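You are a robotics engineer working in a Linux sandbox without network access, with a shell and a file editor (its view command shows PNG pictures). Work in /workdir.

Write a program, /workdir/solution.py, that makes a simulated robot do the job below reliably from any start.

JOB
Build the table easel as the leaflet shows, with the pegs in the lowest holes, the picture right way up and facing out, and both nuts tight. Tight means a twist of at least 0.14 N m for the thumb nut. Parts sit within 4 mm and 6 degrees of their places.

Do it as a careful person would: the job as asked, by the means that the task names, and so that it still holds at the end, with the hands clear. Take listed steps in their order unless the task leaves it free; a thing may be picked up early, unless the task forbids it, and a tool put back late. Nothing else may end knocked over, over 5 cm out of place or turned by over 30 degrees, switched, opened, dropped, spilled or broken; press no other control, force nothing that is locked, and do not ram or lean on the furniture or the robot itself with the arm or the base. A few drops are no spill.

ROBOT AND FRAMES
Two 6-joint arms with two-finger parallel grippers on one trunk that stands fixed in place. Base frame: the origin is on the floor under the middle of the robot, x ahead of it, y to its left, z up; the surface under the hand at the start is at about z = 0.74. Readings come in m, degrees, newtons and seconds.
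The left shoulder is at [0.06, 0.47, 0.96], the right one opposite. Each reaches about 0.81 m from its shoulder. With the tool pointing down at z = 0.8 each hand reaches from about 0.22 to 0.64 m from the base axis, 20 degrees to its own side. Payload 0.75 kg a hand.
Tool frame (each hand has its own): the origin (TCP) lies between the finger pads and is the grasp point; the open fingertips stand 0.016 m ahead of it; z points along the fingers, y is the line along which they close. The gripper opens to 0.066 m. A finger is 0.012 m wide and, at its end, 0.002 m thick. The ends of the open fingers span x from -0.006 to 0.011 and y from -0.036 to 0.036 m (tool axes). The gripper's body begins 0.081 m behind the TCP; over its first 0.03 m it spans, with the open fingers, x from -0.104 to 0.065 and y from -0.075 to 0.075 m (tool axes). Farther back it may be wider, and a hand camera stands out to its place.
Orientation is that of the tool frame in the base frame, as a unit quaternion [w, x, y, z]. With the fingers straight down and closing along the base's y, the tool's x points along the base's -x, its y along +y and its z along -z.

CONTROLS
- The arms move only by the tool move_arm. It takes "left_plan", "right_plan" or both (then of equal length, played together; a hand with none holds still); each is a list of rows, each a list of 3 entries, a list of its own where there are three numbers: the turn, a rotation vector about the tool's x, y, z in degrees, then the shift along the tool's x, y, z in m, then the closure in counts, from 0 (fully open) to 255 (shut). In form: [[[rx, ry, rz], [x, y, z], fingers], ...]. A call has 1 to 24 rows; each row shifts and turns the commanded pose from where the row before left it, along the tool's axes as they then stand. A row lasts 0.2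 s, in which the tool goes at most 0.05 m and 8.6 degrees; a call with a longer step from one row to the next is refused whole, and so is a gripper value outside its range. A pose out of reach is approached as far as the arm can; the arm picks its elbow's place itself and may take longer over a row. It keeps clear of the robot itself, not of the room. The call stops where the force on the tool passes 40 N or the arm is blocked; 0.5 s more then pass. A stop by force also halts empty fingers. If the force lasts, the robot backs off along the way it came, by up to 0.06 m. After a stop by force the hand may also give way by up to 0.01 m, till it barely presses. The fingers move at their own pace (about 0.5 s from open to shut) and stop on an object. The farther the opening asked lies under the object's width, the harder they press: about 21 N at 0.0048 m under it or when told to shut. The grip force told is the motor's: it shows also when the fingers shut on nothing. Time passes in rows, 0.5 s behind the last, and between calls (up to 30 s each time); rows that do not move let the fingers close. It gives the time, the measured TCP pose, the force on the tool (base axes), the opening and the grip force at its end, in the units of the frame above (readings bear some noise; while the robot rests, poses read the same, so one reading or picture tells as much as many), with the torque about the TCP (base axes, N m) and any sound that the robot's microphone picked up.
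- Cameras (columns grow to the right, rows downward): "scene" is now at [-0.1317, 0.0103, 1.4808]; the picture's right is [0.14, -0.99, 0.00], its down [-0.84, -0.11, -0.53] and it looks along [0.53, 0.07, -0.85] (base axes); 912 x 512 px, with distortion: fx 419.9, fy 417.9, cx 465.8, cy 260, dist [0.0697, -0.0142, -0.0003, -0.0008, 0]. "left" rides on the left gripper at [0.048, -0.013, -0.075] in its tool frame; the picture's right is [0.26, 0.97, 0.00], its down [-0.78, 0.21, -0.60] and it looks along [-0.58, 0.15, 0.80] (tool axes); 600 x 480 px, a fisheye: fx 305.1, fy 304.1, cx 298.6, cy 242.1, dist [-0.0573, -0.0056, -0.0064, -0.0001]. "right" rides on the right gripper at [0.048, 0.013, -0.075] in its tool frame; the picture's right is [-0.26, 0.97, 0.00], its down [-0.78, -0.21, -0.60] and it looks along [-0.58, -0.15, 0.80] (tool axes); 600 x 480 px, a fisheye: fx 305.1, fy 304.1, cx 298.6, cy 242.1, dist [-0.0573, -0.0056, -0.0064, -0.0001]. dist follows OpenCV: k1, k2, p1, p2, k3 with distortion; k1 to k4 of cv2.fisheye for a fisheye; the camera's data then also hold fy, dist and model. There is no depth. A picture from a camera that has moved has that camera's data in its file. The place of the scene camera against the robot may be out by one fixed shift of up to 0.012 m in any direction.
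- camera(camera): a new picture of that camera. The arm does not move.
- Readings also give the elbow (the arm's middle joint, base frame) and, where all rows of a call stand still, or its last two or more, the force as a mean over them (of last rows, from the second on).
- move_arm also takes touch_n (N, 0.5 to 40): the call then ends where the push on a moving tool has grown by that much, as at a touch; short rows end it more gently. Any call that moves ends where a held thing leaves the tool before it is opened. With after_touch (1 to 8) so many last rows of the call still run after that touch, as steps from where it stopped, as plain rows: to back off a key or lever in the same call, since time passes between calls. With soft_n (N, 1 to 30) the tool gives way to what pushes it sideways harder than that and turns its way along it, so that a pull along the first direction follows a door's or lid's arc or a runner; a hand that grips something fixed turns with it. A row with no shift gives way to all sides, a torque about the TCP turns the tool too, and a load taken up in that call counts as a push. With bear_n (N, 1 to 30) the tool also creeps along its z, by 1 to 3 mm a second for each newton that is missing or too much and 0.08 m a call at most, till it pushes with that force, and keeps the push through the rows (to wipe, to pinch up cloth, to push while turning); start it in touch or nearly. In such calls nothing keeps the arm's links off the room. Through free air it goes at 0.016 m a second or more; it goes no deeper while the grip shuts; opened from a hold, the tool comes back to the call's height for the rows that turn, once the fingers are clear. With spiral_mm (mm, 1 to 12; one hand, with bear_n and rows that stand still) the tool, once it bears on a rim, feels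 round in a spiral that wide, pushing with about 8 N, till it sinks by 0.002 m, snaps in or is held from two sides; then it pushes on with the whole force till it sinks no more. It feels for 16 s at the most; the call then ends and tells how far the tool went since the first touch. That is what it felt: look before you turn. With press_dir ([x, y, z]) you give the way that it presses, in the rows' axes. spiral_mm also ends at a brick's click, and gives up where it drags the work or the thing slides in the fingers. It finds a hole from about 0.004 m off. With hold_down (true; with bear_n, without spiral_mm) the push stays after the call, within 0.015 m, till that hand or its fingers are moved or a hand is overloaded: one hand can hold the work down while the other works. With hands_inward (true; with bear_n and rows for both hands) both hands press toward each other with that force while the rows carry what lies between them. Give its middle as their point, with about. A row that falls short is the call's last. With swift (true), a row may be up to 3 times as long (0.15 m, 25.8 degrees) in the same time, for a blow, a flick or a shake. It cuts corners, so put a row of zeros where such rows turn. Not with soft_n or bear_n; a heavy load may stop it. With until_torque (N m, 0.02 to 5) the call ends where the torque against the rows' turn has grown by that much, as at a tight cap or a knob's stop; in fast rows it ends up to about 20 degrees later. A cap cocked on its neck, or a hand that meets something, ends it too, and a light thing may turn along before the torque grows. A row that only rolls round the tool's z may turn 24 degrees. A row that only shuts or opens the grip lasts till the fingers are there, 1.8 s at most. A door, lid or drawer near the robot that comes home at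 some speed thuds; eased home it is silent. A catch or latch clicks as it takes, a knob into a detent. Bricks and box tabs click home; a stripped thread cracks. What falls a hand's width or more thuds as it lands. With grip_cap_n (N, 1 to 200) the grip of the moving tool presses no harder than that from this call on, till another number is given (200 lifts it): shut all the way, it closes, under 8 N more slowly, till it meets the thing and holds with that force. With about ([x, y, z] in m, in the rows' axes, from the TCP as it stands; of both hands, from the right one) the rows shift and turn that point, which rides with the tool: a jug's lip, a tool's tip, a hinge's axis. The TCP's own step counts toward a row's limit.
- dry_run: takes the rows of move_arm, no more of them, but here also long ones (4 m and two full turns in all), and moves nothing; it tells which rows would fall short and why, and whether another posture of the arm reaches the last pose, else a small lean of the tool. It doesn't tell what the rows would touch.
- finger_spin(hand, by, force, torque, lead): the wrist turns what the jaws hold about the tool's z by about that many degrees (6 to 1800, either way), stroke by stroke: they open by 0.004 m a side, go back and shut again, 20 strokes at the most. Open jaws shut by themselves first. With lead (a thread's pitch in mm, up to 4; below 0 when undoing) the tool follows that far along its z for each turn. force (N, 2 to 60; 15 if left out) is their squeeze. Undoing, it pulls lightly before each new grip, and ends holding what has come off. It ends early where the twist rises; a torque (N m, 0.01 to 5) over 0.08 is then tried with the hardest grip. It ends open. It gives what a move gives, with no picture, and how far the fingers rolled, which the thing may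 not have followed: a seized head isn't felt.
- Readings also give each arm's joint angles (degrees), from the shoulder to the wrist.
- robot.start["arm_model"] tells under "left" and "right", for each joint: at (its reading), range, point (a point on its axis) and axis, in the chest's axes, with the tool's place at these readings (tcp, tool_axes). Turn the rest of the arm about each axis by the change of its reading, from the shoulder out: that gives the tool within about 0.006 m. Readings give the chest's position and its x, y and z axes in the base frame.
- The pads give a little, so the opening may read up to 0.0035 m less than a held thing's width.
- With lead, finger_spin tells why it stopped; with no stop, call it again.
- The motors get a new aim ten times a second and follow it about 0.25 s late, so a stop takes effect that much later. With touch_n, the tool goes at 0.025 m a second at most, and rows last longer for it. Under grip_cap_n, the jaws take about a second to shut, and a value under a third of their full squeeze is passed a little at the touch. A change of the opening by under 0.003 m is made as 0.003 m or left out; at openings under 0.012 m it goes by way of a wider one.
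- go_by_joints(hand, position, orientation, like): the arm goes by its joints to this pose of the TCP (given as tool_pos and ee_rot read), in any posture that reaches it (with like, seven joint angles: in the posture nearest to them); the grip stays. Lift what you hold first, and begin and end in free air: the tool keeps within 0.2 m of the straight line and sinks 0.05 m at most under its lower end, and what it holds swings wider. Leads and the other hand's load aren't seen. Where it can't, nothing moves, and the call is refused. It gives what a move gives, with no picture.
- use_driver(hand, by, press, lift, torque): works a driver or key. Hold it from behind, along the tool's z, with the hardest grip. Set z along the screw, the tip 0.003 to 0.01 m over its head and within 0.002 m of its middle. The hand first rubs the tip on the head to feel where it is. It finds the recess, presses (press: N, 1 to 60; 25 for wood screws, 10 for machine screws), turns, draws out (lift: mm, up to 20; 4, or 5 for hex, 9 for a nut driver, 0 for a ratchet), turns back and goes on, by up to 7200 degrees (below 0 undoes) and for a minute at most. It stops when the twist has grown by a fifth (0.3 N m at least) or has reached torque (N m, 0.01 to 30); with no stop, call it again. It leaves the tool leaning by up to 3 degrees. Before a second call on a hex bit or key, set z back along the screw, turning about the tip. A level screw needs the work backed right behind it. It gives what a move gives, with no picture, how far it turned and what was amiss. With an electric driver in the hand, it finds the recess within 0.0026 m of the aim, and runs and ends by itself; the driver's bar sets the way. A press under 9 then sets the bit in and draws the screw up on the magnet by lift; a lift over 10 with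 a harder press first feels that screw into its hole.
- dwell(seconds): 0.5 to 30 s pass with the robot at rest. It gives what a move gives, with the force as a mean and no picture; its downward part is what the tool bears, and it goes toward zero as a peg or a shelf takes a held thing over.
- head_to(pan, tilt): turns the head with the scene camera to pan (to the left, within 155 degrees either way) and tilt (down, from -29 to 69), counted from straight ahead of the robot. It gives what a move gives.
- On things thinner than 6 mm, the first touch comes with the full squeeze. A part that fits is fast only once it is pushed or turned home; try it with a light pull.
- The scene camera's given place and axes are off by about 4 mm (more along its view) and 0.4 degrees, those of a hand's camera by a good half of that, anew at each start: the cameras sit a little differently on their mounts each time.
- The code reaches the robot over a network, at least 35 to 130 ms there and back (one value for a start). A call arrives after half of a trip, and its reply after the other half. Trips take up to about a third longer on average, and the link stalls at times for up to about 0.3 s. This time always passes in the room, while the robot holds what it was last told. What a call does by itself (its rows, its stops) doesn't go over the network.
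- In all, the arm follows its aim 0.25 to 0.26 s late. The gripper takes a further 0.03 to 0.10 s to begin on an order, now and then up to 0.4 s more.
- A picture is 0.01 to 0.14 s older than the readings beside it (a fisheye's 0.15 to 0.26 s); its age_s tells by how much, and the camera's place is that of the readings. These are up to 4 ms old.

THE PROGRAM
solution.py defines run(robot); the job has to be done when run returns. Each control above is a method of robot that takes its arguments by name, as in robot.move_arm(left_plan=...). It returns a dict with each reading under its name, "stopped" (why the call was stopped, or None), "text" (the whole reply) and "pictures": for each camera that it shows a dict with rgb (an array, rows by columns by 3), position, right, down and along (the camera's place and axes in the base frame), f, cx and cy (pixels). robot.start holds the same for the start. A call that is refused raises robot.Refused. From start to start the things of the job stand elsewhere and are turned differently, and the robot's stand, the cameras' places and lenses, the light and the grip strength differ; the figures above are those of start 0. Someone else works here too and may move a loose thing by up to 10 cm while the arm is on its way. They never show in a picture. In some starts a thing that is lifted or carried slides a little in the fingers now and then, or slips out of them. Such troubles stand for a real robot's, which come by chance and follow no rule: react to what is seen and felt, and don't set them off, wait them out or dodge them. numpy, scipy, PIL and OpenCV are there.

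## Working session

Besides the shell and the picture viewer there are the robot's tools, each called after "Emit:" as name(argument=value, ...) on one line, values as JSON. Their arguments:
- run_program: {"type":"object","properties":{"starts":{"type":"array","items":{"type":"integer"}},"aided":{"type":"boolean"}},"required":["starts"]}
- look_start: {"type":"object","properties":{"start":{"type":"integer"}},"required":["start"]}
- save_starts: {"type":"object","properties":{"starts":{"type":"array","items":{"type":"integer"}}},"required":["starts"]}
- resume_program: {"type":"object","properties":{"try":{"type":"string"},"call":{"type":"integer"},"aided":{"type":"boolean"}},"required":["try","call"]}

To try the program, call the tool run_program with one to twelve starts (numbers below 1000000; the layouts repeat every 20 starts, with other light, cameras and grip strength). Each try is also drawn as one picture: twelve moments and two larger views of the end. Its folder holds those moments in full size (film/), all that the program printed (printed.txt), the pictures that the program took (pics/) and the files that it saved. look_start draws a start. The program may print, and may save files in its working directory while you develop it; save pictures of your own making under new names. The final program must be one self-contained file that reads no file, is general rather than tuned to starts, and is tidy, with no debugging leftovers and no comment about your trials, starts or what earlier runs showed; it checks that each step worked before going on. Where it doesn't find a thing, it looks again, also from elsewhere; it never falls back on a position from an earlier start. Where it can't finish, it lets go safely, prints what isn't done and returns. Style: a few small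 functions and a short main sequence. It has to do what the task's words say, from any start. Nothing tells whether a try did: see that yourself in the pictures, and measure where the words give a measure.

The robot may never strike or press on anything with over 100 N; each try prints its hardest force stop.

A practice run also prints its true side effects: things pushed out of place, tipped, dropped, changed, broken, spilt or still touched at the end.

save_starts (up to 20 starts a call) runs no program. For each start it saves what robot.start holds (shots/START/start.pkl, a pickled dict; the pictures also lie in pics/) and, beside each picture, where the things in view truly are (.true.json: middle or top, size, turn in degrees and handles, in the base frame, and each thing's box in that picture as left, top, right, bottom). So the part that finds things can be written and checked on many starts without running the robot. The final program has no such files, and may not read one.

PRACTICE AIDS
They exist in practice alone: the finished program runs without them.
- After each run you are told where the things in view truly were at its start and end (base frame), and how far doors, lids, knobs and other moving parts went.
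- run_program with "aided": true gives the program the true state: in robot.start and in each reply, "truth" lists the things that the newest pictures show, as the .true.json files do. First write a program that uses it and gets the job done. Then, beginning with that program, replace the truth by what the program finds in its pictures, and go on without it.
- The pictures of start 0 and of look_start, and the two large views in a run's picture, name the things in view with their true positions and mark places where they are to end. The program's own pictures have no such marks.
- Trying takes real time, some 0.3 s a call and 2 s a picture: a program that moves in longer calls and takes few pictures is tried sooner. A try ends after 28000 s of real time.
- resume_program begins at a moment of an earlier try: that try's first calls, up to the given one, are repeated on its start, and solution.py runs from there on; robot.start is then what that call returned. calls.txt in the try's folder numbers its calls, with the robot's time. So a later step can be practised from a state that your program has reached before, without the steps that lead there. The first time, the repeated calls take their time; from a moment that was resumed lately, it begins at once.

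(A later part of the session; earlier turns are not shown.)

```bash
cd /workdir/src; cat h_hand.py i_fit.py
```

```text
# ---------------------------------------------------------------- handling

EMPTY = 1.5
SHIFTED, SLID, SLIPPED = (1.5, 1.5, 1.5, 2, 2, 2), (1.2, 0.1, 1.2, 0.3, 2.5, 0.3), (0.5, 0.1, 0.5, 0.3, 1.2, 0.3)


def sight(cell, arms, part, sigma, *others):
    """Looks at a part that may have moved by about sigma, on the table or in the fingers, and gives the others' shares."""
    frame = cell.holder.clasp if cell.holder and cell.holder.held is part else part
    *shares, own = cell.look(arms, *others, ([part], [(frame, sigma)]))
    if own < (0.4 if part.shape is PEG else 0.55):
        raise Trouble("it is not where it was")
    return shares


def way_back(arm, T, width):
    """The shift in the tool's frame, straight back or aslant, that best gets the hand clear from this pose."""
    obstacles = arm.cell.obstacles(arm)

    def room(shift):
        postures = [arm.solve(T @ pose(shift * share)) for share in (0.3, 0.6, 1)]
        if any(q is None for q in postures):
            return -np.inf
        *near, far = (obstacles.gap(arm.body(q, width)) for q in postures)
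        return 3 * min(*near, 4) + min(far, 16) + min(slack(postures[-1]), 4) - abs(shift[0]) / 30

    return max((at(turn(Y * angle), -Z * length) for length in (35, 48) for angle in range(-45, 46, 15)), key=room)


def pick(cell, arm, part, grasp, force):
    """Grips a part, from where it lies or from the other hand, and lifts it."""
    giver, obstacles = cell.holder, cell.obstacles(arm, part)
    way, planned = way_out(obstacles, part), part.T
    opening = max(np.minimum(OPEN, grasp.width + np.arange(8, 22, 2)),
                  key=lambda w: min(obstacles.gap(arm.grasper(part.T @ grasp.T, w)), (w - grasp.width) / 2))
    arm.grip(opening)
    back = way_back(arm, part.T @ grasp.T, opening)
    arm.travel(arm.solve(part.T @ grasp.T @ pose(back)))
    for share, sigma in ((0.45, SLID if giver else SHIFTED), (0, SLIPPED if giver else 0.4)):
        sight(cell, [arm, giver] if giver else [arm], part, sigma)
        if norm(spin_of(inv(planned) @ part.T)) > 12 or obstacles.gap(arm.grasper(part.T @ grasp.T, opening)[:2]) < 1:
            raise Trouble("it does not lie as it seemed")
        arm.settle(part.T @ grasp.T @ pose(back * share), PAD, 1 + 2 * share)
    if norm(at(inv(part.T @ grasp.T) @ arm.hand.T, PAD) - PAD) > 4:
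        raise Trouble("the fingers do not get at it")
    arm.rest()
    arm.grip(0, force)
    if abs(arm.width + 1.5 - grasp.width) > 4 or arm.width < EMPTY:
        raise Trouble("the fingers missed it")
    arm.hold(part, grasp.T)
    if giver:
        giver.held = None
        withdraw(giver)
    else:
        cell.taken_from = [part.T] if way is LIFT else []
        arm.slide(pose(way) @ arm.hand.T, 5)
    sight(cell, [arm], part, SLID)


def withdraw(arm, margin=12):
    arm.grip(min(OPEN, arm.width + margin))
    arm.slide(arm.hand.T @ pose(way_back(arm, arm.hand.T, arm.width)))


def put_down(cell, arm):
    """Lays the held part back where it lay, or else on a free spot of the board, as level as the grip allows."""
    part, shape, load, options = arm.held, arm.held.shape, arm.load, []
    obstacles, places = cell.obstacles(arm, part), [(pose(Z) @ T @ S, 0) for T in cell.taken_from for S in ALIKE[shape]]
    for (spin, _), _ in product(RESTS[shape], range(1500)):
        tilt = rng.normal(size=3) * rng.choice((0, 0, 10, 30)) * (shape is not CANVAS)
        T = pose(rng.uniform((-140, -380, 0), (140, 380, 0)), Z * rng.uniform(0, 360)) @ turn(tilt) @ turn(spin)
        places.append((cell.board.T @ pose(Z * (1.5 - at(T, shape.corners)[:, 2].min())) @ T, 1 + norm(tilt) / 5))
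    for T, cost in places:
        postures = [arm.solve(pose(Z * height) @ T @ inv(load)) for height in (0, 20, 40)]
        if all(q is not None for q in postures):
            room = obstacles.gap(arm.body(postures[0], arm.width + 12))
            if room > 2 and (not cost or obstacles.gap([(shape, pose(Z * 25) @ T)]) > 23):
                options.append((cost + 10 / room + 10 / (min(map(slack, postures)) + 1), T))
    if not options:
        raise Trouble("it cannot be put down")
    T = min(options, key=lambda option: option[0])[1]
    arm.travel(arm.solve(pose(LIFT) @ T @ inv(load)))
    sight(cell, [arm], part, SLIPPED)
    arm.settle(pose(Z * 15) @ T @ inv(arm.load), PAD, 1.5)
    arm.slide(T @ inv(arm.load), 4)
    arm.rest()
    part.lay(cell.board, inv(cell.board.T) @ part.T, SHIFTED)
    arm.held = None
    withdraw(arm)


def fetch(cell, part, goal, way, force):
    """Gets the part into a hand that can bring it to its goal, and gives that arm."""
    _, legs, meeting_place = plan(cell, part, goal, way)
    (arm, grasp), (last, last_grasp) = legs[0], legs[-1]
    log('plan',names(cell)[part],_,[(a.name,at(g.T,PAD).round(),g.T[:3,2].round(1)) for a,g in legs])
    cell.park(cell.other(arm))
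    if not arm.held:
        pick(cell, arm, part, grasp, force)
    if last is not arm:
        arm.travel(arm.solve(meeting_place @ inv(arm.load)))
        pick(cell, last, part, last_grasp, force)
        cell.park(arm)
    return last


def knowledge(view, body, point, radius, scene):
    """What a view tells about the position of the body's edges near the point, as an information matrix."""
    k = view.edges([body], scene).get(body, np.zeros(0, int))
    k = k[norm(at(body.T, body.shape.points[k]) - point, axis=1) < radius]
    _, normals, slope, _ = view.predict(body, k)
    rows = np.einsum("ni,nij->nj", normals, slope[..., :3])
    return rows.T @ rows * min(1, 30 / (len(k) + 1))


def watch(cell, arm, groups, point, radius, tools):
    """Brings the other arm's camera to where it best adds to this arm's, clear of the tool poses to come."""
    helper, own = cell.other(arm), View(cell.lenses[arm.name], arm.eye, arm.bulk)
    swept = [p for T in tools if arm.solve(T) is not None for p in arm.body(arm.solve(T), OPEN, arm.cargo)]
    known = [0.3 * np.eye(3) + sum(knowledge(own, b, point, radius, cell.scene) for b in group) / 2 for group in groups]
    choice = cell.viewpoints(helper, point, (100 + radius / 2, 260 + radius), cell.obstacles(helper, also=swept), 20, 50)
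    ranked = sorted(choice, key=lambda c: sum(np.trace(inv(info + sum(knowledge(c[1], b, point, radius, cell.scene) for b in group)))
                                              for info, group in zip(known, groups)))
    helper.grip(OPEN)
    helper.visit([q for q, _ in ranked])


def behold(cell, groups, point, radius):
    """Brings the cameras of the empty hands to where they best show these groups of bodies near the point."""
    for arm in sorted(cell.arms, key=lambda arm: -norm(arm.mount[:3, 3] - point)):
        if not cell.other(arm).held:
            watch(cell, arm, groups, point, radius, [])


# ---------------------------------------------------------------- putting parts in their places

Seat = namedtuple("Seat", "bearer pose entry partners radius")
NUDGED, ROCKED = (1, 1, 0, 0, 0, 0.5), (0, 0, 0.05, 0.15, 0.2, 0.2)
PLAY = {UPRIGHT: (0.05, 0.05, 0.1, 0.15, 0.12, 0.3), PEG: (0.1, 0.1, 0.4, 0.6, 0.6, 0), NUT: (0.15, 0.15, 0.2, 0.2, 0.2, 0),
        POT: (0.2, 0.2, 0.1, 0.2, 0.2, 0), LEDGE: (0.3, 0.3, 0.15, 0.1, 0.4, 0.15), CANVAS: (0.5, 0.4, 0.15, 0.1, 0.3, 0.2),
        CLAMP: (0.4, 0.5, 0.15, 0.1, 0.4, 0.2), RAIL: (0.4, 0.6, 0.1, 0.1, 0.3, 0.3)}
CREEPS = {PEG: 2, NUT: 2, CANVAS: 1}


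def between(cell, height, ahead=0):
    """The pose midway between the uprights at this height over their feet."""
    right, left = (at(upright.T, Z * height) for upright in cell.uprights)
    return aimed((left + right) / 2, sum(upright.T[:3, 2] for upright in cell.uprights), left - right) @ pose(-X * ahead)


def stir(cell, arms, part, sigma):
    """Looks at a part and at the easel, which it may have pushed about. The fitted parts move within their play,
    and some creep along one axis."""
    cell.stand.forget(0.85)
    for other in cell.easel:
        other.forget([1 if axis == CREEPS.get(other.shape) else 0.9 for axis in range(6)])
    doubts = [(other, PLAY[other.shape]) for other in cell.easel if other is not part]
    posts = [([other], [(other, play)]) for other, play in doubts if other.shape is UPRIGHT]
    rest = [(other, play) for other, play in doubts if other.shape is not UPRIGHT]
    groups = [([cell.base], [(cell.base, NUDGED)])] + [([other for other, _ in rest], rest + [(cell.stand, ROCKED)])] * bool(rest)
    if sight(cell, arms, part, sigma, *groups, *posts)[0] < 0.45:
        raise Trouble("the base is not where it was")


class Fitting:
    """A held part on the way to its seat. The part may pivot in the fingers; the hand keeps its attitude."""

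    def __init__(self, cell, arm, part, seat):
        self.cell, self.arm, self.part, self.seat = cell, arm, part, seat
        grasp, goal = Grasp(inv(arm.load), arm.width, 0), seat.pose(0)
        _, S = best_turn(arm, cell.obstacles(None, part), part.shape, grasp, goal, goal[:3, 2] * (seat.entry + 15))
        if S is None:
            raise Trouble("it cannot be put in as it is held")
        part.nominal = part.nominal @ inv(S)
        self.attitude, self.tip, self.origin = inv(arm.load), Z * part.shape.corners[:, 2].min(), cell.base.T[:3, 3]

    @property
    def height(self):
        return (inv(self.seat.pose(0)) @ self.part.T)[2, 3]

    def miss(self, point):
        """How far this point of the part lies beside its way."""
        return (at(inv(self.seat.pose(self.height)) @ self.part.T, point) - point) * (1, 1, 0)

    def tool(self, height, point, bias=FLAT):
        """The tool's pose at which this point of the part is on its way, at that height."""
        T = self.seat.pose(height) @ self.attitude
        return pose(at(self.seat.pose(height), point + bias) - at(T @ self.arm.load, point)) @ T

    def move(self, height, point, bias=FLAT):
        self.arm.nudge(self.tool(height, point, bias), at(self.arm.load, point))

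    def look(self):
        stir(self.cell, self.cell.arms, self.part, SLIPPED)
        log('   seen %.1f'%self.height,self.miss(self.tip)[:2],spin_of(inv(self.seat.pose(0))@self.part.T),'base',six(inv(self.cell.board.T)@self.cell.base.T)[[0,1,5]])
        if self.height < self.seat.entry and norm(self.cell.base.T[:3, 3] - self.origin) > 15:
            raise Trouble("it pushes the easel along")

    def hover(self):
        """Carries the part to before its seat, as near as is safe, and brings the other camera."""
        arm, seat, obstacles = self.arm, self.seat, self.cell.obstacles(self.arm, self.part)
        postures = [arm.solve(self.tool(seat.entry + height, self.tip, -X * ahead)) for height in (15, 25, 35, 50) for ahead in (0, 15)]
        arm.travel(max((q for q in postures if q is not None and slack(q) > 1), default=postures[0],
                       key=lambda q: min(obstacles.gap(arm.body(q, arm.width, arm.cargo)), 6)))
        watch(self.cell, arm, ([self.part], seat.partners), seat.pose(seat.entry)[:3, 3], seat.radius,
              [self.tool(h, self.tip) @ pose(-Z * back) for h in (seat.entry, seat.entry / 2, 0) for back in (0, 35)])
        self.look()
        self.origin = self.cell.base.T[:3, 3]

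    def line_up(self, height, within):
        """Brings the part before the opening, turned as straight as there is room for."""
        arm, straight, obstacles = self.arm, inv(self.arm.load), self.cell.obstacles(self.arm, self.part)
        for self.attitude in [straight] + line(straight, self.attitude, 3):
            postures = [arm.solve(self.tool(h, self.tip)) for h in (height, 0)]
            if all(q is not None and obstacles.gap(arm.body(q, arm.width)[:3]) > 5 for q in postures):
                break
        if norm(spin_of(self.attitude @ arm.load)) > 5:
            raise Trouble("it has turned in the fingers")
        arm.settle(self.tool(height, self.tip), at(arm.load, self.tip), within)

    def enter(self):
        """Sets the part against the opening till it goes in."""
        entry = self.seat.entry
        self.line_up(entry + 5, 2)
        self.look()
        if self.part.shape is PEG:
            self.arm.grip(0, 5)
        for _ in range(12):
            self.line_up(entry + 2.5, 1)
            bias = FLAT
            for _ in range(4):
                log('   at %.1f'%self.height,self.miss(self.tip)[:2])
                if norm(self.miss(self.tip)) < 3:
                    self.move(min(self.height, entry) - 5, self.tip, bias)
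                    log('   fk %.1f'%self.height,self.miss(self.tip)[:2])
                    bias = np.clip(bias - 0.5 * self.miss(self.tip), -2, 2)
                self.look()
                miss = norm(self.miss(self.tip))
                if self.height < entry - min(3.5, entry / 4) and miss < 4:
                    return
                if miss > 1.8:
                    break
            self.move(entry + 3, self.tip)
        raise Trouble("it does not go in")

    def push_home(self):
        """Slides the part on, in long steps while it runs and short ones while it binds."""
        step, stalls, bias = 6, 0, FLAT
        while self.height > 1 + stalls / 2:
            before, clasp = self.height, at(inv(self.part.T) @ self.arm.clasp.T, FLAT)
            self.move(max(before - step, -3), clasp, bias)
            log('   fk %.1f'%self.height,self.miss(clasp)[:2])
            bias = np.clip(0.7 * bias - 0.5 * self.miss(clasp), -2, 2)
            self.look()
            runs = before - self.height > 0.5 * min(step, before)
            step, stalls = (min(2 * step, 45), 0) if runs else (6, stalls + 1)
            if stalls > 5 or norm(self.miss(self.tip)) > 6:
                raise Trouble("it binds")

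    def back_out(self):
        if self.arm.width > EMPTY and self.height < self.seat.entry + 15:
            way = self.seat.pose(0)[:3, 2] * (self.seat.entry + 15 - self.height)
            self.arm.slide(pose(way) @ self.arm.hand.T, 5)

    def release(self):
        snap(self.cell,'in')
        T, self.arm.held = self.part.T, None
        self.part.put(self.seat.bearer, inv(self.seat.bearer.T) @ T, 0.3)
        self.arm.rest()
        withdraw(self.arm, 9)
        stir(self.cell, self.cell.arms, self.part, 1)
        self.part.rebase()
        log('final %.1f'%self.height,self.miss(self.tip),spin_of(inv(self.seat.pose(0))@self.part.T),'base',six(inv(self.cell.board.T)@self.cell.base.T))


def seats(cell):
    """Where each part belongs, in the leaflet's order. A seat's pose is a function of the height over it."""
    def on(parent, T):
        return lambda height: parent.T @ T @ pose(Z * height)

    def across(level, entry, partners, ahead=0):
        return Seat(cell.stand, lambda height: between(cell, level + height, ahead), entry or STUD_TIP - level, partners, 95)

    base, uprights, ledge = cell.base, cell.uprights, PEG_HOLE + 7.6
    return {
        cell.pot: Seat(base, on(base, pose((-80, 0, 7.2))), 13.5, [base], 45),
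        **{upright: Seat(cell.stand, on(base, BEAM @ pose((0, y, -MORTISE_DEPTH))), MORTISE_DEPTH, [base], 40)
           for upright, y in zip(uprights, (-60, 60))},
        **{peg: Seat(upright, on(upright, pose((-8, 0, PEG_HOLE), -Y * 90)), 25, [upright], 45)
           for peg, upright in zip(cell.pegs, uprights)},
        cell.ledge: across(ledge, None, uprights),
        cell.canvas: across(ledge + 16, 9, [cell.ledge], 18),
        cell.clamp: across(ledge + 16 + 127, None, uprights),
        cell.rail: across(SHOULDER, None, uprights),
        **{nut: Seat(upright, on(upright, pose(Z * (SHOULDER + 12))), STUD_TIP - SHOULDER - 12, [upright], 30)
           for nut, upright in zip(cell.nuts, uprights)},
    }


def offset(cell, part):
    """A part's pose in the frame of its seat."""
    return inv(seats(cell)[part].pose(0)) @ part.T


def seated(cell, part):
    """Whether a part is in its seat. A nut may still be high on its stud, and what can be pushed home a little off."""
    T, room = offset(cell, part), {NUT: (3, 3, 8.5), PEG: (3, 3, 12), CANVAS: (6, 12, 4)}.get(part.shape, 4)
    return part in cell.easel and (abs(T[:3, 3]) < room).all() and T[2, 2] > np.cos(12 * RAD)


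def mount(cell, part):
    seat = seats(cell)[part]
    goal = seat.pose(0)
    arm = fetch(cell, part, goal, goal[:3, 2] * (seat.entry + 15), 10 if part.shape is POT else 200)
    snap(cell,'held')
    fitting = Fitting(cell, arm, part, seat)
    fitting.hover()
    try:
        fitting.enter()
        if part.shape is not NUT:
            fitting.push_home()
    except Trouble:
        fitting.back_out()
        raise
    fitting.release()
    if not seated(cell, part):
        raise Trouble("it does not sit right")
```

```bash
cd /workdir/src; cat j_nut.py k_main.py; cd ../dev; cat hooks.py s5.py build.py lib.py ed.py z2.py
```

```text
# ---------------------------------------------------------------- tightening

TWISTS = pinches([Z * 12], Y, -Z, range(24, 73, 6), 27.5, 5.5)
NOTCH, TIGHT = 7.5, 0.19


def widest_swing(cell, nut):
    """The arm that can best swing round the nut, and its tool poses in the nut's frame, clockwise."""
    obstacles, swings = cell.obstacles(None, nut), []

    def free(arm, T):
        postures = [arm.solve(nut.T @ pose(Z * height) @ T) for height in (4, -7)]
        return all(q is not None and slack(q) > 4.5 for q in postures) and obstacles.gap(arm.body(postures[1], 42)[:3]) > 8

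    for arm, grasp in product(cell.arms, TWISTS):
        flagged = [(free(arm, T), T) for T in (turn(-Z * angle) @ grasp.T for angle in np.arange(0, 360, NOTCH))]
        swings += [(arm, [T for _, T in run][:21]) for ok, run in groupby(flagged * 2, key=lambda f: f[0]) if ok]
    arm, swing = max(swings, key=lambda s: (len(s[1]) - 1) * -s[1][0][2, 2], default=(None, []))
    if len(swing) < 4:
        raise Trouble("there is no room to turn it")
    return arm, swing


def regrip(cell, arm, nut, swing, force):
    """Swings the open hand back and grips the nut."""
    nearest = np.argmin([norm(spin_of(inv(nut.T @ T) @ arm.hand.T)) for T in swing])
    arm.follow([nut.T @ T for T in swing[nearest::-1]])
    stir(cell, [arm], nut, PLAY[NUT])
    arm.settle(nut.T @ swing[0], PAD, 1.2)
    log('regrip',force,'err',(inv(nut.T)@arm.hand.T@inv(swing[0]))[:3,3],'h %.2f'%offset(cell,nut)[2,3],'base',six(inv(cell.board.T)@cell.base.T)[[0,1,5]])
    arm.rest()
    arm.grip(0, force)
    if not 22 < arm.width < 30:
        raise Trouble("the fingers missed it")


def twist(cell, arm, nut, readings):
    """The torque about the nut's axis, from the mean of some readings of the last joint's."""
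    axis, torque = chain(arm.mount, arm.q)[-1][:3, 2], np.array(arm.torque)
    for _ in range(readings - 1):
        cell.note(cell.robot.dwell(seconds=0.5))
        torque += arm.torque
    return torque @ axis / readings / (nut.T[:3, 2] @ axis)


def stroke(cell, arm, nut, swing, hard):
    """Turns the nut, bearing down a little, and lets go. A hard stroke ends where the twist is enough, and gives it."""
    regrip(cell, arm, nut, swing, 200 if hard else 8)
    poses, felt = [nut.T @ pose(-Z * min(1, k / 2)) @ T for k, T in enumerate(swing)][1:], 0
    idle, pace = (twist(cell, arm, nut, 4), 3) if hard else (0, len(poses))
    for first in range(0, len(poses), pace):
        arm.follow(poses[first:first + pace])
        if hard:
            felt = twist(cell, arm, nut, 4 if twist(cell, arm, nut, 1) - idle > TIGHT / 2 else 1) - idle
            log('  felt %.2f idle %.2f'%(felt,idle),'w %.1f'%arm.width,(inv(nut.T)@arm.hand.T@inv(swing[min(first+pace,len(swing)-1)]))[:3,3],spin_of(inv(arm.hand.T)@poses[min(first+pace,len(poses))-1]))
        if felt > TIGHT:
            break
    log('stroke',hard,'w %.1f'%arm.width,'felt %.2f'%felt,'deg',NOTCH*min(first+pace,len(poses)),(inv(nut.T)@arm.hand.T@inv(swing[min(first+pace,len(swing)-1)]))[:3,3])
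    arm.rest()
    arm.grip(42)
    return felt


def tighten(cell, nut):
    """Runs a nut down with a light grip, then goes on with the hardest till fresh grips meet the twist again and again."""
    arm, swing = widest_swing(cell, nut)
    sweep, twists = NOTCH * (len(swing) - 1), [0] * 4
    log('swing',arm.name,sweep,'lean %.0f'%(np.arccos(-swing[0][2,2])/RAD))
    cell.park(cell.other(arm))
    arm.grip(42)
    arm.travel(arm.solve(nut.T @ swing[0] @ pose(-Z * 25)))
    stir(cell, [arm], nut, PLAY[NUT])
    arm.settle(nut.T @ swing[0], PAD, 2)
    for _ in range(int(480 * offset(cell, nut)[2, 3] / sweep)):
        if offset(cell, nut)[2, 3] > 1.3:
            stroke(cell, arm, nut, swing, False)
    snap(cell,'seated',(swing,))
    for _ in range(int(1200 / sweep) + 6):
        twists.append(stroke(cell, arm, nut, swing, True))
        if offset(cell, nut)[2, 3] < 2 and (min(twists[-2:]) > TIGHT or min(twists[-4:]) > TIGHT / 2):
            return withdraw(arm, 0)
    raise Trouble("it does not get tight")


# ---------------------------------------------------------------- truing up

RUN_UP, BACK = 14, pose(-Z * 20)


def pusher(arm, obstacles, frame, spot, way):
    """How much room shut fingertips have at best to push along way at a spot of this frame, and the tool's pose there."""
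    trunk = Obstacles([(PLATFORM, pose())])

    def room(T):
        skew, start = abs(T[:3, 0] @ way), frame @ pose(-way * RUN_UP) @ T
        postures = [arm.solve(P) for P in (start @ BACK, start, frame @ T) if T[:3, 2] @ way > 0.6 and skew < 0.45]
        if not postures or any(q is None for q in postures):
            return -99
        *far, near = (arm.body(q, 0) for q in postures)
        return min(obstacles.gap(near) + 2, obstacles.gap(near[:3] + far[0]) / 2.5, trunk.gap(far[0] + far[1]) / 2 - 9,
                   *(slack(q) / 2 for q in postures), 6 - 6 * skew)

    poses = [aimed(spot, rng.normal(way, 0.5), rng.normal(size=3)) @ pose(X * rng.uniform(-3, 3) - PAD) for _ in range(1500)]
    for spread in (8, 4, 2):
        best = sorted(poses, key=room)[-5:]
        poses = best + [pose(spot, rng.normal(0, spread, 3)) @ pose(-np.array(spot)) @ T for T in best * 20]
    return max(((room(T), T) for T in poses), key=lambda option: option[0])


def advance(cell, arm, tool, distances):
    """Brings shut fingertips to the tool poses for these distances, with a look at the easel before each."""
    arm.grip(0)
    arm.travel(arm.solve(tool(-RUN_UP) @ BACK))
    for distance in distances:
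        stir(cell, [arm], cell.ledge, PLAY[LEDGE])
        arm.settle(tool(distance), PAD, 1, 3)
        log('  advance',arm.name,distance,at(inv(tool(distance))@arm.hand.T,PAD)-PAD,'base',six(inv(cell.board.T)@cell.base.T)[[0,1,5]])


def steady(cell, arm, swept):
    """Holds the base down by a runner, clear of what the other hand will sweep."""
    obstacles = cell.obstacles(None, also=swept)
    room, T = max((pusher(arm, obstacles, cell.base.T, (x, 100 * arm.side, 37), -Z) for x in (-20, -45)), key=lambda o: o[0])
    log('steady',arm.name,room)
    if room < 0.5:
        raise Trouble("the base cannot be held")
    advance(cell, arm, lambda distance: cell.base.T @ pose(-Z * distance) @ T, (-RUN_UP, 4))
    arm.nudge(cell.base.T @ pose(-Z * 8) @ T, PAD)
    arm.press(PAD, -Z, 12)
    log('  pressed',at(inv(cell.base.T)@arm.hand.T,PAD),cell.robot.last[arm.name+'_contact_force'])


def shove(cell, part, spot, way, beyond):
    """Pushes a part along way, aiming so far beyond where this spot of it belongs, while the other hand holds the base."""
    seat, obstacles = seats(cell)[part], cell.obstacles(None, part)
    room, T, arm = max(((*pusher(arm, obstacles, seat.pose(0), spot, way), arm) for arm in cell.arms), key=lambda o: o[0])
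    log('shove',names(cell)[part],room,arm.name,T is not None and (T[:3,2],T[:3,0]))
    if room < 0.5:
        raise Trouble("there is no room to push")

    def tool(distance):
        return seat.pose(0) @ pose(way * distance) @ T

    cell.park(arm)
    steady(cell, cell.other(arm), [p for P in (tool(-RUN_UP) @ BACK, tool(0)) for p in arm.body(arm.solve(P), 0)])
    advance(cell, arm, tool, (-RUN_UP, -RUN_UP))
    for distance in np.linspace(-8, beyond, 4):
        arm.nudge(tool(distance), PAD)
        log('  reached %.0f'%distance,at(inv(tool(0)@inv(T))@arm.hand.T,PAD)-at(T,PAD),cell.robot.last[arm.name+'_contact_force'])
    arm.follow([tool(-5), tool(-RUN_UP), tool(-RUN_UP) @ BACK])
    withdraw(cell.other(arm), 0)


def gauge(cell, peg):
    """How far a peg stands out of its hole, which shows only from its side."""
    arm, axis = cell.arms[peg is cell.pegs[0]], peg.T[:3, 2]
    peg.put(peg.parent, inv(peg.parent.T) @ seats(cell)[peg].pose(4) @ turn(-Y * 3), 0)
    choice = cell.viewpoints(arm, at(peg.T, Z * 9), (100, 220), cell.obstacles(arm), 21, 40, cell.base.T[:3, 1] * arm.side)
    ranked = sorted(choice, key=lambda c: -len(c[1].edges([peg], cell.scene).get(peg, ())) / norm(c[1].T[:3, 3] - peg.T[:3, 3]) ** 0.5
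                    * (1 - abs(unit(c[1].T[:3, 3] - peg.T[:3, 3]) @ axis)))
    arm.grip(OPEN)
    arm.visit([q for q, _ in ranked])
    stir(cell, [arm], peg, (0.3, 0.3, 5, 1, 1, 0))
    log('gauge',names(cell)[peg],len(choice),offset(cell,peg)[:3,3],len(cell.views[0].edges([peg],cell.scene).get(peg,())))
    return offset(cell, peg)[2, 3]


def misplaced(cell, tolerance):
    """The pushes that the pegs and the canvas need; they creep when the easel is rocked."""
    pushes = [(peg, (-3.5, 0, 18), -Z, 9) for peg in cell.pegs if gauge(cell, peg) > tolerance]
    behold(cell, [[cell.canvas], [cell.ledge]], at(cell.canvas.T, Z * 30), 130)
    stir(cell, cell.arms, cell.canvas, SHIFTED)
    aside = offset(cell, cell.canvas)[1, 3]
    log('canvas',six(offset(cell,cell.canvas)),'meadow',meadow(cell,cell.views,cell.canvas.T))
    return pushes + [(cell.canvas, (0, 89 * np.sign(aside), 35), -Y * np.sign(aside), 1)] * int(abs(aside) > tolerance)


# ---------------------------------------------------------------- the job

NAMES = {POT: "the pot", UPRIGHT: "an upright", PEG: "a peg", LEDGE: "the ledge", CANVAS: "the canvas",
         CLAMP: "the clamp bar", RAIL: "the head rail", NUT: "a thumb nut"}


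def clear_hands(cell):
    """Takes the empty hands away; a hand that has lost its part is empty, too."""
    for arm in cell.arms:
        if arm.held and arm.width < EMPTY:
            arm.held.put(cell.board, inv(cell.board.T) @ arm.held.T, 0)
            cell.scene.remove(arm.held)
            arm.held = None
        if not arm.held and cell.obstacles(arm).gap(arm.body(arm.q, arm.width)) < 10:
            with suppress(Trouble):
                withdraw(arm, max(12, 34 - arm.width) * (arm.width > EMPTY))
        arm.anchor()
    for arm in cell.arms:
        if not arm.held:
            with suppress(Trouble):
                cell.park(arm)


def start_afresh(cell):
    """After trouble: clears the hands and finds the easel anew."""
    clear_hands(cell)
    refit([cell.view()], [cell.base] + cell.easel, cell.scene, [(cell.base, (6, 6, 0, 0, 0, 2))])


def found_at(cell, part, parent, T):
    """Whether a close look from two sides shows the part near this pose."""
    part.put(parent, inv(parent.T) @ T, 0)
    cell.scene = [other for other in cell.scene if other is not part] + [part]
    behold(cell, [[part]], at(T, part.shape.middle), 100)
    return cell.look(cell.arms, ([part], [(part, SHIFTED)]))[0] > 0.68


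def recover(cell, part, attempt):
    """Finds a part anew: in the hand, where it was last, in its seat or nearby. Every other time a held part is put down."""
    start_afresh(cell)
    last, seat, arm = part.T, seats(cell)[part], cell.holder
    if arm:
        behold(cell, [[part]], at(last, part.shape.middle), 100)
        sight(cell, cell.arms, part, SLID)
        cell.park(cell.other(arm))
        if attempt % 2:
            return
        put_down(cell, arm)
        last = part.T
    places = [(part.parent, last)] * (part in cell.scene)
    if norm(offset(cell, part)[:2, 3]) < 12:
        places.append((seat.bearer, seat.pose(6 * (part.shape is NUT))))
    if not any(found_at(cell, part, *place) for place in places):
        part.put(cell.board, inv(cell.board.T) @ last, 0)
        seek(cell, part, at(inv(cell.board.T) @ last, part.shape.middle) + rng.normal(size=3) * 15 * (attempt - 1), 140)


def install(cell, part):
    """Puts a part in its place, in several attempts if need be."""
    for attempt in range(8):
        try:
            if attempt or part not in cell.scene:
                recover(cell, part, attempt)
            if not seated(cell, part):
                mount(cell, part)
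            snap(cell,names(cell)[part])
            if part.shape is NUT:
                tighten(cell, part)
            return
        except Trouble as trouble:
            print(f"Trouble with {NAMES[part.shape]}: {trouble}.")
            log('TROUBLE',trouble); snap(cell,'trouble')
    raise Trouble(f"{NAMES[part.shape]} could not be {'put on and tightened' if part.shape is NUT else 'put in'}")


def true_up(cell):
    """Pushes back what has crept till it measures right, and checks the picture."""
    for tolerance in (2.2, 2.6, 3, 3.4, 3.8):
        try:
            pushes = misplaced(cell, tolerance)
            if not pushes:
                if meadow(cell, cell.views, cell.canvas.T) < 0.3:
                    print("Not done: the picture does not show the right way up.")
                return
            for push in pushes:
                shove(cell, *push)
        except Trouble as trouble:
            print(f"Trouble with truing up: {trouble}.")
            log('TROUBLE',trouble); snap(cell,'trouble')
            start_afresh(cell)


def finish(cell):
    """Puts down what is still held, takes the hands away and tells what is not in its place."""
    for _ in range(3):
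        clear_hands(cell)
        if not cell.holder:
            break
        with suppress(Trouble):
            put_down(cell, cell.holder)
    for part in seats(cell):
        T = offset(cell, part)
        if part not in cell.easel or abs(T[:3, 3]).max() > 4 or T[2, 2] < np.cos(6 * RAD):
            print(f"Not done: {NAMES[part.shape]} is not in its place.")


def run(robot):
    Frame.error, Frame.cov = np.zeros(0), np.zeros((0, 0))
    cell = Cell(robot)
    try:
        survey(cell)
        for part in seats(cell):
            install(cell, part)
        true_up(cell)
    except Trouble as trouble:
        print(f"Not done: {trouble}.")
    finish(cell)
import io
TRUTH=[]; CALLS=[0]; MOVES=[]; NOW=[0]; CELL=[None]; SHOTS=[0]; QUIET=[False]
class Spy:
    def __init__(s,robot): s.robot=robot; s.start=robot.start; s.Refused=robot.Refused; s.last=robot.start
    def __getattr__(s,name):
        def call(**kw):
            r=getattr(s.robot,name)(**kw); CALLS[0]+=1; NOW[0]=r.get('t',NOW[0])
            if 'truth' in r and name=='camera': TRUTH.append((CALLS[0],NOW[0],kw['camera'],r['truth']))
            if name!='camera':
                s.last=r
                ex=[x for x in r['text'].split('\n') if not x.startswith(('hardest press','stops so far','left_','right_','chest','head','t:','left joints','right joints'))]
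                if ex or r['stopped']: log('!!',r['stopped'],ex)
            return r
        return call
LOGF=[]
def log(*a):
    if not LOGF: LOGF.append(open('log.txt','a') if RUN[0] else None)
    print('[%d %.0fs]'%(CALLS[0],NOW[0]),*a,flush=True,file=LOGF[0])
    if RUN[0] and a and str(a[0]).startswith(('=====','!!','done','pegs')): print('[%d %.0fs]'%(CALLS[0],NOW[0]),*a[:2],flush=True)
RUN=[False]
class P(pickle.Pickler):
    def persistent_id(s,o):
        if isinstance(o,Spy): return 'ROBOT'
        if isinstance(o,Shape) or (isinstance(o,type) and o.__module__==Frame.__module__):
            for k,v in globals().items():
                if v is o: return k
                if k in('FINGERS','KNUCKLES') and o in v: return '%s[%d]'%(k,v.index(o))
def dumps(x): f=io.BytesIO(); P(f).dump(x); return f.getvalue()
def loads(b,robot=None):
    class U(pickle.Unpickler):
        def persistent_load(s,k): return robot if k=='ROBOT' else eval(k,globals())
    return U(io.BytesIO(b)).load()
def snap(c,tag='',extra=None):
    keep=c.lenses,getattr(c,'views',None); c.views=[]
    c.lenses={k:{**p,'rgb':np.zeros(p['rgb'].shape,np.uint8)} for k,p in c.lenses.items()}
    open(('pre_%04d.pkl'%CALLS[0]) if tag=='pre' else 'snap_%d%s.pkl'%(CALLS[0],tag and '_'+tag),'wb').write(zlib.compress(dumps((c,Frame.every,Frame.error,Frame.cov.astype(np.float32) if tag=='pre' else Frame.cov,CALLS[0],extra)),1)); c.lenses,c.views=keep
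def restore(b,robot=None):
    c,Frame.every,Frame.error,Frame.cov,CALLS[0],extra=loads(zlib.decompress(b),robot); CELL[0]=c; c.extra=extra; Frame.cov=Frame.cov.astype(float)
    for a in c.arms: a.__dict__.setdefault('strained',False)
    return c
def bare(v):
    w=View(v.picture,v.eye,v.blockers); w.fixed=v.fixed; return w
def hook():
    global fit
    look0,fit0,drive0=Cell.look,fit,Arm.drive
    def look(c,arms,*first):
        for a in arms: a.rest()
        if SAVE: snap(c,'pre',(arms,first))
        r=look0(c,arms,*first); n=names(c)
        log('look',[a.name[0] for a in arms],' '.join('%s %.2f'%('+'.join(n[b] for b in g[0]) if len(g[0])<3 else 'easel',v) for g,v in zip(first,r)))
        cv2.imwrite('look_%04d.jpg'%CALLS[0],np.hstack([overlay(v,c.scene,c.scene,1.5) for v in c.views]),[cv2.IMWRITE_JPEG_QUALITY,85])
        return r
    def drive(a,path,learn=False,**kw):
        q0=a.q; drive0(a,path,learn,**kw); MOVES.append((a.name,q0,np.array(path[-3:]),inverse(inv(a.mount)@a.aim),a.q,learn,bool(a.held)))
    Cell.look,Arm.drive=look,drive
SAVE=True
def state(a,T=None,tag=''):
    r=a.cell.robot.last; e='' if T is None else six(inv(T)@a.hand.T)
    log(tag,a.name[0],'err',e,'q',a.q.round(),'F',r[a.name+'_contact_force'],'w %.1f'%a.width)
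def run(robot):
    import traceback
    RUN[0]=True; hook(); robot=Spy(robot)
    if STATE: c=restore(base64.b64decode(STATE),robot); c.note(robot.start) if 'left_tool_pos' in robot.start else 0
    else: c=CELL[0]=Cell(robot)
    try: steps(c)
    except Exception: print(traceback.format_exc()[-900:])
    snap(c,'end'); pickle.dump(MOVES,open('moves.pkl','wb')); pickle.dump(TRUTH,open('truth.pkl','wb'))
import resource,os
def steps(c):
    if not STATE: survey(c); snap(c,'survey')
    try:
        for part in list(seats(c))[:LAST]:
            log('=====',names(c)[part],time.ctime(),'cpu %.0f'%time.process_time(),'rss %.0f'%(resource.getrusage(0).ru_maxrss/1e3))
            if not (STATE and part.shape is not NUT and seated(c,part)): install(c,part)
        log('===== true',time.ctime()); snap(c,'tight')
        true_up(c)
    except Trouble as trouble: print('Not done:',trouble); log('GAVE UP',trouble)
    finish(c)
    for p in seats(c): log('  end',names(c)[p],six(offset(c,p)))
    c.robot.camera(camera='scene')
    log('done',time.ctime())
LAST=11
"usage: build.py steps.py [snapshot]"
import sys,glob,base64
src=''.join(open(f).read() for f in sorted(glob.glob('/workdir/src/[a-y]_*.py')))
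st=base64.b64encode(open(glob.glob(sys.argv[2])[0],'rb').read()).decode() if len(sys.argv)>2 else ''
open('/workdir/solution.py','w').write(src+open('/workdir/dev/dbg.py').read()+open('/workdir/dev/hooks.py').read()+open(sys.argv[1]).read()+'\nSTATE=%r\n'%st)
print(len(st),glob.glob(sys.argv[2]) if st else '')
import glob,pickle,sys,json,time,os
for f in sorted(glob.glob('/workdir/src/[a-y]_*.py'))+['/workdir/dev/dbg.py','/workdir/dev/hooks.py']: exec(compile(open(f).read(),f,'exec'))
from tools import grid
def load(p): return restore(open(sorted(glob.glob('/workdir/runs/'+p))[-1],'rb').read())

from tools import loadpic
def pics(run):
    "call number -> picture file"
    d='/workdir/runs/'+run; cams=[int(l.split()[0]) for l in open(d+'/calls.txt') if 'camera' in l]
    fs=sorted(glob.glob(d+'/pics/*.png'),key=lambda f:int(f.split('/')[-1].split('_')[0])); fs=[f for f in fs if not f.split('/')[-1].startswith('000_')]
    return dict(zip(cams[-len(fs):],fs[-len(cams):]))
def viewof(c,f):
    n=f.split('_')[-1][:-4]; arm={'left':c.left,'right':c.right}.get(n)
    return View(loadpic(f),arm.eye if arm else c.head,c.left.bulk+c.right.bulk+[a.stalk for a in c.arms if a is not arm]+[c.platform])
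def lastviews(run,c):
    P=pics(run); k=CALLS[0]; out=[]
    while k in P: out.insert(0,viewof(c,P[k])); k-=1
    return out
def sub(f,a,b,n=1):
    f='/workdir/src/'+[x for x in __import__('os').listdir('/workdir/src') if x.startswith(f+'_')][0]
    s=open(f).read(); assert s.count(a)>=1,(f,a); open(f,'w').write(s.replace(a,b) if n==0 else s.replace(a,b,n))
def redo(f,start,end,new):
    f='/workdir/src/'+[x for x in __import__('os').listdir('/workdir/src') if x.startswith(f+'_')][0]
    s=open(f).read(); i=s.index(start); j=s.index(end,i+1) if end else len(s); open(f,'w').write(s[:i]+new+s[j:])
import pickle,sys,numpy as np,re
def creep(run):
    T=pickle.load(open('/workdir/runs/%s/truth.pkl'%run,'rb')); marks=[(int(m[1]),m[2]) for m in re.finditer(r'\[(\d+) \d+s\] (?:===== )(\w+)',open('/workdir/runs/%s/log.txt'%run).read())]
    known={}; out={0:[],1:[]}
    for call,t,cam,tr in T:
        th=tr['things'] if isinstance(tr,dict) else tr
        ups=sorted([x for x in th if x['name']=='easel upright' and x['centre'][2]>0.88],key=lambda x:x['centre'][1])
        if len(ups)<2: continue
        a,b=(np.array(u['centre'][:2]) for u in ups); y=(b-a)/np.linalg.norm(b-a); x=np.array([y[1],-y[0]])
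        for p in th:
            if p['name']=='ledge peg' and p['centre'][2]>0.81:
                c=np.array(p['centre'][:2]); k=int(np.linalg.norm(c-b)<np.linalg.norm(c-a))
                d=c-(a,b)[k]
                if abs(d@y)<0.006: out[k].append((call,t,-(d@x)*1000-15))
    print(run)
    for k in (0,1):
        o=np.array(out[k]); s=''
        if not len(o): continue
        for (c0,n),(c1,_) in zip(marks,marks[1:]+[(99999,'')]):
            m=o[(o[:,0]>=c0)&(o[:,0]<c1)]
            if len(m) and n not in('pot','up0','up1','peg0'):
                s+=' %s:'%n+','.join('%.0f'%np.median(x[:,2]) for x in np.array_split(m,min(len(m),6 if 'nut' in n else 2)))
        print('  ',k,s)
for s in (0,1,2,5,7,13,14,17): creep('026_start%d'%s)
```

```bash
cd /workdir/dev; export OMP_NUM_THREADS=1; sed -i '$d' z2.py; echo "for r in sys.argv[1:]: creep(r)" >> z2.py; python z2.py 030_start9 030_start10 030_start12 030_start16 030_start18 030_start19; cat dbg.py; cat tr.sh lk.py lz.py
```

```text
030_start9
   0  peg1:1,1 ledge:1,1 canvas:1,1 clamp:1,-0 rail:-0,1 nut0:1,1,1,3,3,5 nut1:6,6,8,9,11,20 true:21,21
   1  peg1:26,5 ledge:1,1 canvas:1,1 clamp:1,1 rail:1,1 nut0:1,1,1,1,1,1 nut1:2,2,2,2,2,2 true:1,1
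030_start10
   0  peg1:2,1 ledge:1,1 canvas:1,1 clamp:1,1 rail:1,1 nut0:1,1,1,1,1,1 nut1:2,2,3,3,4,5 true:6,1
   1  peg1:27,7 ledge:2,2 canvas:1,1 clamp:2,2 rail:1,1 nut0:1,1,2,2,2,1 nut1:1,1,1,1,1,1 true:1,1
030_start12
   0  peg1:1,1 ledge:1,1 canvas:1,1 clamp:2,2 rail:2,2 nut0:1,1,1,3,3,3 nut1:3,4,5,6,7,8 true:9,4
   1  peg1:23,2 ledge:1,1 canvas:1,1 clamp:1,1 rail:0 nut0:1,1,1,1,1,1 nut1:1,1 true:1,1
030_start16
   0  peg1:1,2 ledge:1,1 canvas:2,2 clamp:1,1 rail:1,1 nut0:1,1,1,1 true:20,20
   1  peg1:24,9 ledge:1,1 canvas:-0,0 clamp:1,1 rail:0,0 nut0:0,0,0,0 true:2,1
030_start18
   0  peg1:1,1 ledge:1,1 canvas:1,1 clamp:1,1 rail:1,1 nut0:1,1,1,1,1,1 true:15,14
   1  peg1:27,6 ledge:2,2 canvas:1,2 clamp:2,2 rail:1,1 nut0:1,1,1,1,1,1 true:1,1
030_start19
   0  peg1:1,1 ledge:1,1 canvas:1,1 clamp:1,1 rail:1,1 nut1:6,7,8,8,8,10 true:17,17
   1  peg1:26,2 ledge:1,1 canvas:1,1 clamp:1,1 rail:1,1 nut1:1,1,1,1,1,1 true:1,1
import pickle, time, base64, zlib
np.set_printoptions(precision=2,suppress=True,linewidth=220)
def reset(): Frame.every,Frame.error,Frame.cov=[],np.zeros(0),np.zeros((0,0))
def overlay(view,bodies,scene,s=2,crop=None):
    im=cv2.resize(np.ascontiguousarray(view.picture['rgb'][:,:,::-1]),None,fx=s,fy=s,interpolation=cv2.INTER_CUBIC)
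    for b,k in view.edges(bodies,scene).items():
        px,n,_,_=view.predict(b,k); m,c=view.nearest_edges(px,n,2); lit=m*0+1
        for u,ok,l in zip(px,(abs(m)<1)&(c>0),lit): cv2.circle(im,tuple(int(x) for x in np.round(((u+.5)*s-.5)*4)),3,(255,60,0) if ok else (0,0,255) if l else (0,200,0),-1,cv2.LINE_AA,2)
    return im[::-1,::-1] if view.picture.get('model')=='fisheye' else im
def names(c):
    d={c.board:'board',c.base:'base',c.clamp:'clamp',c.canvas:'canvas',c.ledge:'ledge',c.rail:'rail',c.pot:'pot'}
    for k in (0,1):
        d.update({c.uprights[k]:'up%d'%k,c.pegs[k]:'peg%d'%k,c.nuts[k]:'nut%d'%k})
        for a in c.arms: d[a.jaws[k]]=a.name[0]+'f%d'%k
    return d
def tell(c,r): n=names(c); return ' '.join('%s %.2f/%d'%(n[b],*v) for b,v in r.items() if v[1])
def six(T): return np.r_[T[:3,3],spin_of(T)]
def sigma(f): return np.sqrt(np.diag(Frame.cov)[f.slot])
#!/bin/bash
# tr.sh RUN before after : context of troubles
grep -v "    at \|    fk \|locate" /workdir/runs/$1/log.txt | grep -B$2 -A$3 -m${4:-9} TROUBLE | cut -c1-${W:-170}
import cv2,sys,numpy as np
from tools import grid
run=sys.argv[1]; s=float(sys.argv[2])
ims=[]
for k in map(int,sys.argv[3:]):
    im=cv2.imread('/workdir/runs/%s/look_%04d.jpg'%(run,k))
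    for j in range(im.shape[1]//900):
        i=cv2.resize(im[:,j*900:j*900+900],None,fx=s,fy=s,interpolation=cv2.INTER_AREA); cv2.putText(i,str(k),(4,20),0,.7,(0,255,0),2); ims.append(i)
cv2.imwrite('/workdir/v/a.png',grid(ims,max(1,int(1850/ims[0].shape[1]))))
"lz.py RUN part half calls... : raw and overlay crops round a part at the looks ending at these calls"
from lib import *
run,nm,half=sys.argv[1],sys.argv[2],int(sys.argv[3]); P_=pics(run); out=[]
pres=sorted(int(f[-8:-4]) for f in glob.glob('/workdir/runs/%s/pre_*.pkl'%run))
for call in map(int,sys.argv[4:]):
    k0=max(p for p in pres if p<call); c=restore(open('/workdir/runs/%s/pre_%04d.pkl'%(run,k0),'rb').read()); arms,groups=c.extra
    part={v:k for k,v in names(c).items()}[nm]; ov=cv2.imread('/workdir/runs/%s/look_%04d.jpg'%(run,call))
    for j,a in enumerate(arms):
        v=viewof(c,P_[k0+1+j]); u=v.project(at(part.T,part.shape.middle)[None])[0]; u=np.clip(u,half,v.size-half).astype(int)
        raw=v.picture['rgb'][u[1]-half:u[1]+half,u[0]-half:u[0]+half,::-1][::-1,::-1]
        raw=(255*(raw/255.)**0.6).astype(np.uint8)
        o=ov[:,j*900:j*900+900][::-1,::-1]; o=o[int((u[1]-half)*1.5):int((u[1]+half)*1.5),int((u[0]-half)*1.5):int((u[0]+half)*1.5)][::-1,::-1]
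        for im in (raw,o):
            im=cv2.resize(np.ascontiguousarray(im),(300,300),interpolation=cv2.INTER_CUBIC); cv2.putText(im,'%d %s'%(call,a.name[0]),(4,16),0,.5,(0,255,0),1); out.append(im)
cv2.imwrite('/workdir/v/a.png',grid(out,6))
```

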